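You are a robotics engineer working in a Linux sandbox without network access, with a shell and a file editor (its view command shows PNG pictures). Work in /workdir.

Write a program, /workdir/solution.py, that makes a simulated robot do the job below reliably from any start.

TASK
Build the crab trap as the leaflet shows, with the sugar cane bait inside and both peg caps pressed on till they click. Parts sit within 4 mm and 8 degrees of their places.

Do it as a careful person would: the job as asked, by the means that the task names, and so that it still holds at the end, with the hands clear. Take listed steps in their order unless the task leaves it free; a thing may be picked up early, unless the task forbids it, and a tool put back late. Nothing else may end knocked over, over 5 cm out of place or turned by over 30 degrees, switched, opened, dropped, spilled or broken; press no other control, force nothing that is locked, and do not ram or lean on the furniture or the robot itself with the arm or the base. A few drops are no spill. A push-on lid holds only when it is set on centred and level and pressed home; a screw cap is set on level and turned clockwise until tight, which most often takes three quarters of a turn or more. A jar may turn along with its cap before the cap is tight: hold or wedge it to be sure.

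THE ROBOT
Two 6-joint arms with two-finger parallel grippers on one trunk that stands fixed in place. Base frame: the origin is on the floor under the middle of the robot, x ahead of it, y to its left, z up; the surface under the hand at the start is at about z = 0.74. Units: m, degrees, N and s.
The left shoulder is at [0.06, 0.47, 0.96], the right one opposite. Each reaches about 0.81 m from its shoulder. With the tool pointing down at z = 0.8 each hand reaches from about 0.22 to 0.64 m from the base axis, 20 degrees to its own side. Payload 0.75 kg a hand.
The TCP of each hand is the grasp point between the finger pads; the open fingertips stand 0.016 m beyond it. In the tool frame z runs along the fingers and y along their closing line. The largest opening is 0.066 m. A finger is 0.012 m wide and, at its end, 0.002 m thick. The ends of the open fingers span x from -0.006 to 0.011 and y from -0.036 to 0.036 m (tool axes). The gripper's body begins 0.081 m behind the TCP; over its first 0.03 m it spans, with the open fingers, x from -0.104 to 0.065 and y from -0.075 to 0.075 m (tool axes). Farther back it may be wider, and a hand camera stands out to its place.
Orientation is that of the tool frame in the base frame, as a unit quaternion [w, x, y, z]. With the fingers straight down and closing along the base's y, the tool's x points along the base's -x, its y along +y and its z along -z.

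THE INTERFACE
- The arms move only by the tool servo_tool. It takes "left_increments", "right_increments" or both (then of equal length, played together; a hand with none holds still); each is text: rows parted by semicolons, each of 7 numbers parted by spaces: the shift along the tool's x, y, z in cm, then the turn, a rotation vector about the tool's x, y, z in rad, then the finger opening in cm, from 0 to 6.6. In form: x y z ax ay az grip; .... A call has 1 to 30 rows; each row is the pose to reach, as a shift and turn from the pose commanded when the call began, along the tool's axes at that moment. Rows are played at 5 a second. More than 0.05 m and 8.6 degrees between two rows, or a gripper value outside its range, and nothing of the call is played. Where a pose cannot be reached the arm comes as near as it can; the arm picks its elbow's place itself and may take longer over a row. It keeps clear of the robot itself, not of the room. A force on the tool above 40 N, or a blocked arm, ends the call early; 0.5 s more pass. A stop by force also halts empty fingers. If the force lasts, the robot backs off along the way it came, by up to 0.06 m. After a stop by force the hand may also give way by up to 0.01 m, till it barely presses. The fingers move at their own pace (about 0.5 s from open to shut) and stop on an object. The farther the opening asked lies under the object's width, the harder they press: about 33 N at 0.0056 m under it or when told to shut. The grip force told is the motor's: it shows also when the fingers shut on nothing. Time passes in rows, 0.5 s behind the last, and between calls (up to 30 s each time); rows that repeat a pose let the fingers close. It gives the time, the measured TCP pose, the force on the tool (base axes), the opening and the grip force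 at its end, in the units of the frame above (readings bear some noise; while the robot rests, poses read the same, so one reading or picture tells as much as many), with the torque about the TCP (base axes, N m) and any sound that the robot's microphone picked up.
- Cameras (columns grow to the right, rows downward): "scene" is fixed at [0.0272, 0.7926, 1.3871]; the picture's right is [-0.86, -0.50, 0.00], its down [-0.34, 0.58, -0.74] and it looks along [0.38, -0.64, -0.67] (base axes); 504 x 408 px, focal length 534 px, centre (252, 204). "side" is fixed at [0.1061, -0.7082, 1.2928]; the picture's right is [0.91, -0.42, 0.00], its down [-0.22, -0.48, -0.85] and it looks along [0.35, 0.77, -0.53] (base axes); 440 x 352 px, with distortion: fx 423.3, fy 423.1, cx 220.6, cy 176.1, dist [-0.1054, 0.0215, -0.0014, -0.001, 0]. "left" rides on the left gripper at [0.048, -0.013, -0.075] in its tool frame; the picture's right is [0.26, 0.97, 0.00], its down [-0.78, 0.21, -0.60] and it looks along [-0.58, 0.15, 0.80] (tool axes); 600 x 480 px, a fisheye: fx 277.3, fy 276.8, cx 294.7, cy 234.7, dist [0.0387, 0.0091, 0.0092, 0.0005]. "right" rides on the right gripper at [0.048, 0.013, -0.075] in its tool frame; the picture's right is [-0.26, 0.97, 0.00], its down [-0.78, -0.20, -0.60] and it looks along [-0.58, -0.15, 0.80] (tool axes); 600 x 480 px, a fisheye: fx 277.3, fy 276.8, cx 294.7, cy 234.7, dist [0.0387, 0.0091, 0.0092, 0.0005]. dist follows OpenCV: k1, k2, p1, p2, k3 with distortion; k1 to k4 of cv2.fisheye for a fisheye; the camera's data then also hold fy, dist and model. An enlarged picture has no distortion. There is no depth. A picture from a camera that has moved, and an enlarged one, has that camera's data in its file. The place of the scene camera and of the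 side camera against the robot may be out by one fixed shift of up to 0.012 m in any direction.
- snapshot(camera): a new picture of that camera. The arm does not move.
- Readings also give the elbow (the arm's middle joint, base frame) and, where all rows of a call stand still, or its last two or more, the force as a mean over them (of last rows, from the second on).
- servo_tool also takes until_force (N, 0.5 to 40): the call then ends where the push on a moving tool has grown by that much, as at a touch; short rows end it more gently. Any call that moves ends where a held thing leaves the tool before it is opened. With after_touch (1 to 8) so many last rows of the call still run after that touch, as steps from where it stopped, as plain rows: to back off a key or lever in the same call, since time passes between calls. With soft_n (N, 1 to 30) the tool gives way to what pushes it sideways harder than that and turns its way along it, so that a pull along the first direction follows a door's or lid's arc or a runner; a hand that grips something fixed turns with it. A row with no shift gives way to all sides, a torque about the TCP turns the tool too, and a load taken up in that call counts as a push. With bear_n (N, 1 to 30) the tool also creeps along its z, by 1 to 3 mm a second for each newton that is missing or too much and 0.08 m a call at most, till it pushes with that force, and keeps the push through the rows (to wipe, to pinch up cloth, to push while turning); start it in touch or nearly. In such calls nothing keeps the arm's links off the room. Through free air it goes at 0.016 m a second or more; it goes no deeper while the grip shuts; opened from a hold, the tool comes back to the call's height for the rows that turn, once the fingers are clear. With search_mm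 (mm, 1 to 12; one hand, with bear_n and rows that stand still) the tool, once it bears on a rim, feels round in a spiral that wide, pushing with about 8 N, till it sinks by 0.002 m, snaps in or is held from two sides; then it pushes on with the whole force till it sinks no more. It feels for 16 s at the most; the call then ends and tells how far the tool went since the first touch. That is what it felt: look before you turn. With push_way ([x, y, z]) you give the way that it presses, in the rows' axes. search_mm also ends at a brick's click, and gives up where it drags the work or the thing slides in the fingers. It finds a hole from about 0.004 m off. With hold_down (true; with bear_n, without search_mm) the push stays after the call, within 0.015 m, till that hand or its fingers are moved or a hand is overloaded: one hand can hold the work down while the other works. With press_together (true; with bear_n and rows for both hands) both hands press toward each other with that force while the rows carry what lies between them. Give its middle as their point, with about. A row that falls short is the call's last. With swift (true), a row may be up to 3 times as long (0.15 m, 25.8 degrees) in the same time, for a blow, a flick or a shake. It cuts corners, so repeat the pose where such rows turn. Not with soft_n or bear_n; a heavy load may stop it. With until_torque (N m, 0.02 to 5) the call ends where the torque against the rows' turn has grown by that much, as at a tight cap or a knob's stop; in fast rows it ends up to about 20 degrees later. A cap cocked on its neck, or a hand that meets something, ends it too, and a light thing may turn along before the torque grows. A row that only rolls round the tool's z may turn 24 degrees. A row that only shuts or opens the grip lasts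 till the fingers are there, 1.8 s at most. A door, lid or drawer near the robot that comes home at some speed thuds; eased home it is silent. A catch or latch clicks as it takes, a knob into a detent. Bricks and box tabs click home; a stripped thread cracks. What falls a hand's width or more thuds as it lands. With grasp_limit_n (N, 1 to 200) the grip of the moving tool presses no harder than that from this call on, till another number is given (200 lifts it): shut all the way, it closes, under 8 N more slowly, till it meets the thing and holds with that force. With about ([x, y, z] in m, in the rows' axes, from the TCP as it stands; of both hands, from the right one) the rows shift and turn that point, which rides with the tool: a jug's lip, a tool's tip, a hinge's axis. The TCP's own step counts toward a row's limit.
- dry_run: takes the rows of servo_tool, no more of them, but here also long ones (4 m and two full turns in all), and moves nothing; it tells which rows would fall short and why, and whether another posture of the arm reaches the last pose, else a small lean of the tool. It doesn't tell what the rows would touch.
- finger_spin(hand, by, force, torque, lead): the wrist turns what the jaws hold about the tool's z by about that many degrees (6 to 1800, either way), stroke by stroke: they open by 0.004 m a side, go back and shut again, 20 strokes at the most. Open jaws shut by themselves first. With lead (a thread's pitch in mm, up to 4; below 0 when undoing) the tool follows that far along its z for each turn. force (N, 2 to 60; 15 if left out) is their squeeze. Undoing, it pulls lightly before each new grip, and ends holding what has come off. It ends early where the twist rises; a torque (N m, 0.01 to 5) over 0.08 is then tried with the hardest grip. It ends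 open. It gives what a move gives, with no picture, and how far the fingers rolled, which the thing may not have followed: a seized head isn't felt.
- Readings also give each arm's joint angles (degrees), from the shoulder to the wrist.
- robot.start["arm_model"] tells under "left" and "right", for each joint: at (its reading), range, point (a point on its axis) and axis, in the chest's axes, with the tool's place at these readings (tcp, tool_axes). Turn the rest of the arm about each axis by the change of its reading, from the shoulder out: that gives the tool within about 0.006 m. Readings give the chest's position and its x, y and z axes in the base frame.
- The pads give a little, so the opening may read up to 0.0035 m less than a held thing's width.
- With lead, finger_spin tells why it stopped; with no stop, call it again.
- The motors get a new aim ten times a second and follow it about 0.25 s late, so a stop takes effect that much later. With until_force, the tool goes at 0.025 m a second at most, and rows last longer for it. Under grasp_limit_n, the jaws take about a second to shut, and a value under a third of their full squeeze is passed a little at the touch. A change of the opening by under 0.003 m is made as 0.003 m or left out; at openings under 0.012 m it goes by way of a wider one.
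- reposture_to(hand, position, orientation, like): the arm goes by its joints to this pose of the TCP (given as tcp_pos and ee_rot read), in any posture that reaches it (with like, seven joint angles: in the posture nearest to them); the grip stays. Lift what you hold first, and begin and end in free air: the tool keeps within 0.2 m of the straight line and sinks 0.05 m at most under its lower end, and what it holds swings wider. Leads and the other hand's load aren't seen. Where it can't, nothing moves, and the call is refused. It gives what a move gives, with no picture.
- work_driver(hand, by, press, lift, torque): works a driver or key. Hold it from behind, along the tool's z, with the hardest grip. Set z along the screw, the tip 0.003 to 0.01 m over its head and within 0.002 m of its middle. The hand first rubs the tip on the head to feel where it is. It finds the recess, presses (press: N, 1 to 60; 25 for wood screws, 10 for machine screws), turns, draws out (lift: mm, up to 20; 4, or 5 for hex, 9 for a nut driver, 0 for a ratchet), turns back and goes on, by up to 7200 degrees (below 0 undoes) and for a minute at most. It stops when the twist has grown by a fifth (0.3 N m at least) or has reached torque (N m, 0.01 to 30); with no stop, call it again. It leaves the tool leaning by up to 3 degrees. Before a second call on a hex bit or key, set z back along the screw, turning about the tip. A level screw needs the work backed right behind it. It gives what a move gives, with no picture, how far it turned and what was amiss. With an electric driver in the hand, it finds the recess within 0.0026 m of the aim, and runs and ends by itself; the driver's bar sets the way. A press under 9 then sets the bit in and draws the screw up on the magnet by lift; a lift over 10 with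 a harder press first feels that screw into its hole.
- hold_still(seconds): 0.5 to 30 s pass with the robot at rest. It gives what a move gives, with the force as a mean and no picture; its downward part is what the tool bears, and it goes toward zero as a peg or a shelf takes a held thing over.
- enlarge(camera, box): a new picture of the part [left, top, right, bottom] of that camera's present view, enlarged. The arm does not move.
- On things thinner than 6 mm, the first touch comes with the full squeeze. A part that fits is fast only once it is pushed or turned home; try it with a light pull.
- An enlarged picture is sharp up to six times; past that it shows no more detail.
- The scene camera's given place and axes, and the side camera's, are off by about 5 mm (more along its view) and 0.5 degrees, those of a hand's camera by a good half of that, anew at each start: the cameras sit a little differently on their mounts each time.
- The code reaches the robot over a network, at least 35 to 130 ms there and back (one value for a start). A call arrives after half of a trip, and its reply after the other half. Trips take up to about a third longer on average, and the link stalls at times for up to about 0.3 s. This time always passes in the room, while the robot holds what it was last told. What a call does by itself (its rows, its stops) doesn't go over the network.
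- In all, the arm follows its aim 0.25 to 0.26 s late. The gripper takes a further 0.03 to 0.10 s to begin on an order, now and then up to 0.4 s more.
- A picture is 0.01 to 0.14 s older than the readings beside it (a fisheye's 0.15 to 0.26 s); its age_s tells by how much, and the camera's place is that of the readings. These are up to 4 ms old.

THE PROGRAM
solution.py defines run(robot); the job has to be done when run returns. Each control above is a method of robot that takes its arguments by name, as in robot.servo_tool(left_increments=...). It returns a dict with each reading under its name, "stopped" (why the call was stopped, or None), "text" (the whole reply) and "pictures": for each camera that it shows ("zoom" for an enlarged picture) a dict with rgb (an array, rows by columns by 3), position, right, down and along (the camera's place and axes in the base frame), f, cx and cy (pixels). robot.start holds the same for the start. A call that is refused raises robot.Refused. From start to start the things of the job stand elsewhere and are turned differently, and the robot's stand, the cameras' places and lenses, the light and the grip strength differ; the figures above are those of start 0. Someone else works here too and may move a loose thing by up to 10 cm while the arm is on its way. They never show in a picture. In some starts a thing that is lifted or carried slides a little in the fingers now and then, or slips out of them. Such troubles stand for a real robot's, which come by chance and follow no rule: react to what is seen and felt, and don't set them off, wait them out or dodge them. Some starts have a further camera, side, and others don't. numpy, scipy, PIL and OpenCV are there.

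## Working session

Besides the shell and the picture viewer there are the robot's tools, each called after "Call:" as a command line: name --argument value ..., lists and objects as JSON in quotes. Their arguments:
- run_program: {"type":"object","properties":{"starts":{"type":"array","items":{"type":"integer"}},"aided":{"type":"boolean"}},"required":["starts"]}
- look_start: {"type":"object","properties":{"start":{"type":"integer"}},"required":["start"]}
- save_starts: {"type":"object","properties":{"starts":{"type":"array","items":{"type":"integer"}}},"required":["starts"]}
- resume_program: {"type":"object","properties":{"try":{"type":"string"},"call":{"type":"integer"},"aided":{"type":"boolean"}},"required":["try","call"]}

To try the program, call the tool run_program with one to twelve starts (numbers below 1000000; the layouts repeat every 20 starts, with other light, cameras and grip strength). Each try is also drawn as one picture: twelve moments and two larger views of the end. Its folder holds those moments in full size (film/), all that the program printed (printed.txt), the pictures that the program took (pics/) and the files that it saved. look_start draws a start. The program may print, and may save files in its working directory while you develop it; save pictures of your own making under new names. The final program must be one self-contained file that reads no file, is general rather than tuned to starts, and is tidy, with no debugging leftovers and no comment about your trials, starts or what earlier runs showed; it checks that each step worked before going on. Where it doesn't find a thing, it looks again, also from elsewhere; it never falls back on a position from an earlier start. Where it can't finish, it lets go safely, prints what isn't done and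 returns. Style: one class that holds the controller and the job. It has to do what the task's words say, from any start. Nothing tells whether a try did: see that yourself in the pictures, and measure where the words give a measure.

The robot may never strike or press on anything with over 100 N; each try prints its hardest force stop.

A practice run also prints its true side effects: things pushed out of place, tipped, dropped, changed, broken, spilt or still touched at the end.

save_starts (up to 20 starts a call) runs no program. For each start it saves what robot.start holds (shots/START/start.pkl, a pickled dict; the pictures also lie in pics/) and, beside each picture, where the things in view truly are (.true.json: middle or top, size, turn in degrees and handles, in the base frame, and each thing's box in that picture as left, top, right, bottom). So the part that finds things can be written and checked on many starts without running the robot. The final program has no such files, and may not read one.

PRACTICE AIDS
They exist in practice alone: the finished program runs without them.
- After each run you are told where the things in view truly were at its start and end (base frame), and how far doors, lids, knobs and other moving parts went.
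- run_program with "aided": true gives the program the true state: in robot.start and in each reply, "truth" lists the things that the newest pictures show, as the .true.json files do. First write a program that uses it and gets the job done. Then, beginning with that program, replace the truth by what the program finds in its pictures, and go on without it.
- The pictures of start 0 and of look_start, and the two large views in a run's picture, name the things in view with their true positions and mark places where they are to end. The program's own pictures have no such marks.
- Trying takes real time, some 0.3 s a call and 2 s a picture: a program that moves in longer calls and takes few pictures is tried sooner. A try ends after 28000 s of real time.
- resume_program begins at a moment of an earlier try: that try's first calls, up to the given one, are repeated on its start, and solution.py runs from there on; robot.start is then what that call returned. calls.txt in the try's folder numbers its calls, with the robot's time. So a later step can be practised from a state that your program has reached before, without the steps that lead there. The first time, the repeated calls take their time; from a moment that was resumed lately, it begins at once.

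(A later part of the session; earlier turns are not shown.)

View /tmp/a.png

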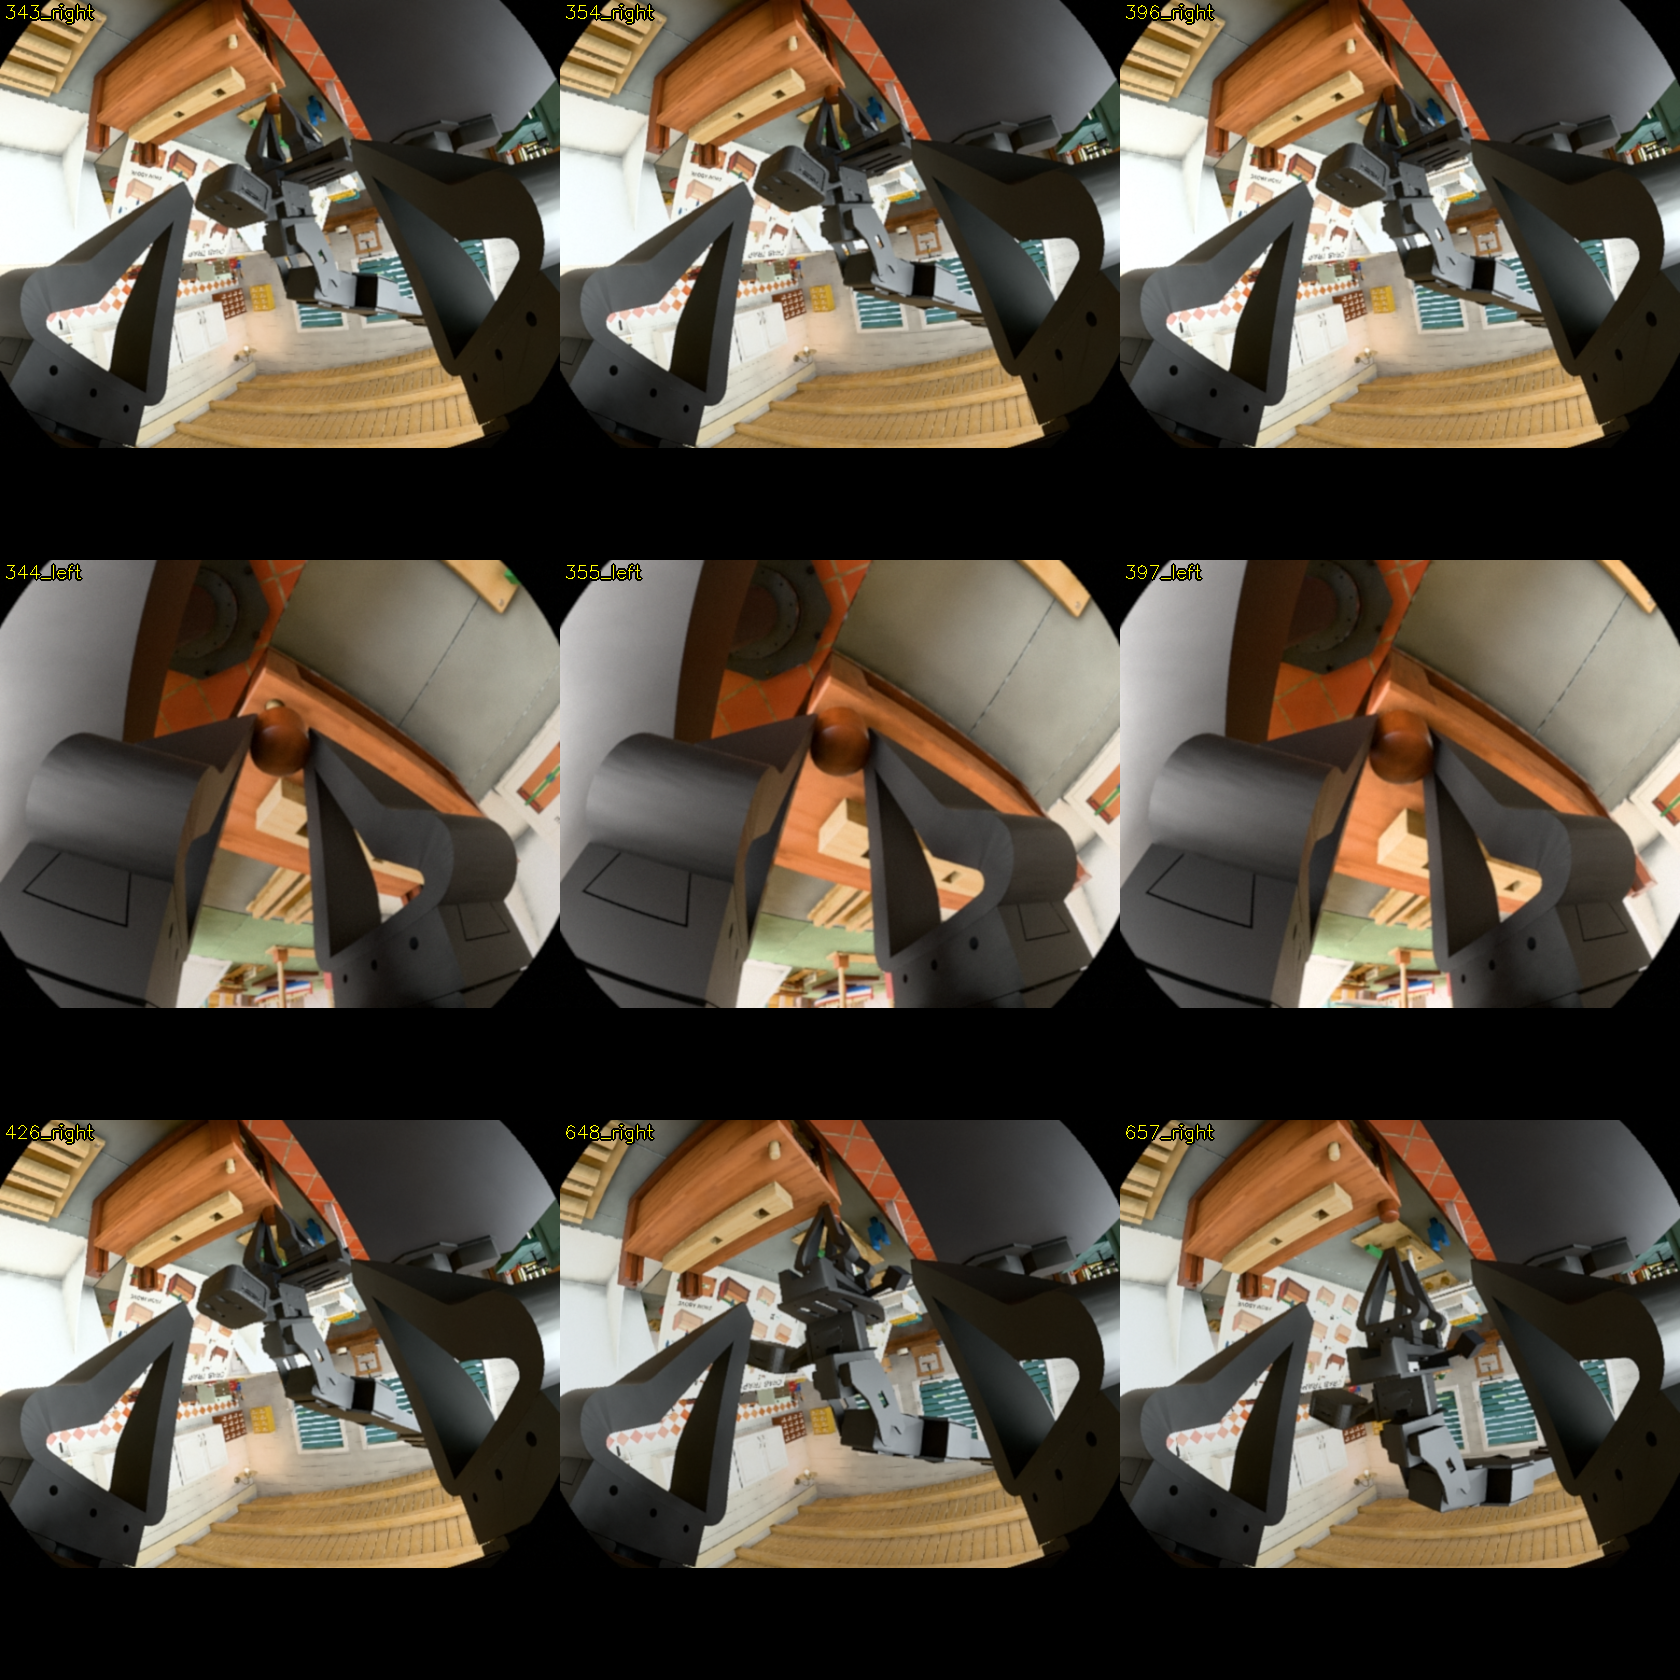

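```bash
cd /workdir && cmp solution.py /tmp/final_049.py && echo same && python3 -m py_compile solution.py && wc -l solution.py && grep -nE "open\(|truth|pickle|imwrite|\.save\(|np\.load|json" solution.py | head; grep -nE "^class |^def " solution.py
```

```text
same
2404 solution.py
23:def shift(x=0.0, y=0.0, z=0.0):
30:def turn(axis, angle):
41:def inverse(pose):
45:def apply(pose, points):
53:def twisted(pose, twist):
61:def difference(goal, pose):
67:def heading(pose):
71:def level(pose, height):
76:def lies(pose):
80:def length(vectors):
84:def unit(vectors):
88:def both_sides(boxes):
94:def holed_bar(x0, x1, half_width, z0, z1, holes):
104:def grooved_posts(end, top):
194:def new_gate(rim, sways, x=0.0, pivot=None, host=None):
203:def zigzag(across, along):
210:def star(radius):
299:def joint_frames(hand, q):
310:def tool_pose(hand, q):
314:def jacobian(hand, q, point):
321:def joint_angles(hand, pose):
337:def within_limits(q, margin):
341:def reachable(q):
369:def corners(box):
373:def box_edges(box, step):
386:def circle(x, y, radius, z, count):
393:def build_shape(paint, trim=None, boxes=(), turned=(), holes=(), bevel=0.0):
449:def contour(shape, eye):
463:def facing(edges, eye):
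469:def rounded(edges, bevel, eye):
478:def hidden(shape, points, eye):
499:def clearance(poses, balls, obstacles):
514:def hand_balls(opening):
519:def between(first, last, count):
525:def project(view, points):
533:def pixel_values(image, pixels, *layers):
540:def edge_offsets(view, pixels, normals, width):
560:def bins_of(normals):
565:def edge_map(view, blur):
584:def paint_map(view):
604:class Trouble(Exception):
612:class Node(SimpleNamespace):
618:class CrabTrapBuilder:
2403:def run(robot):
```

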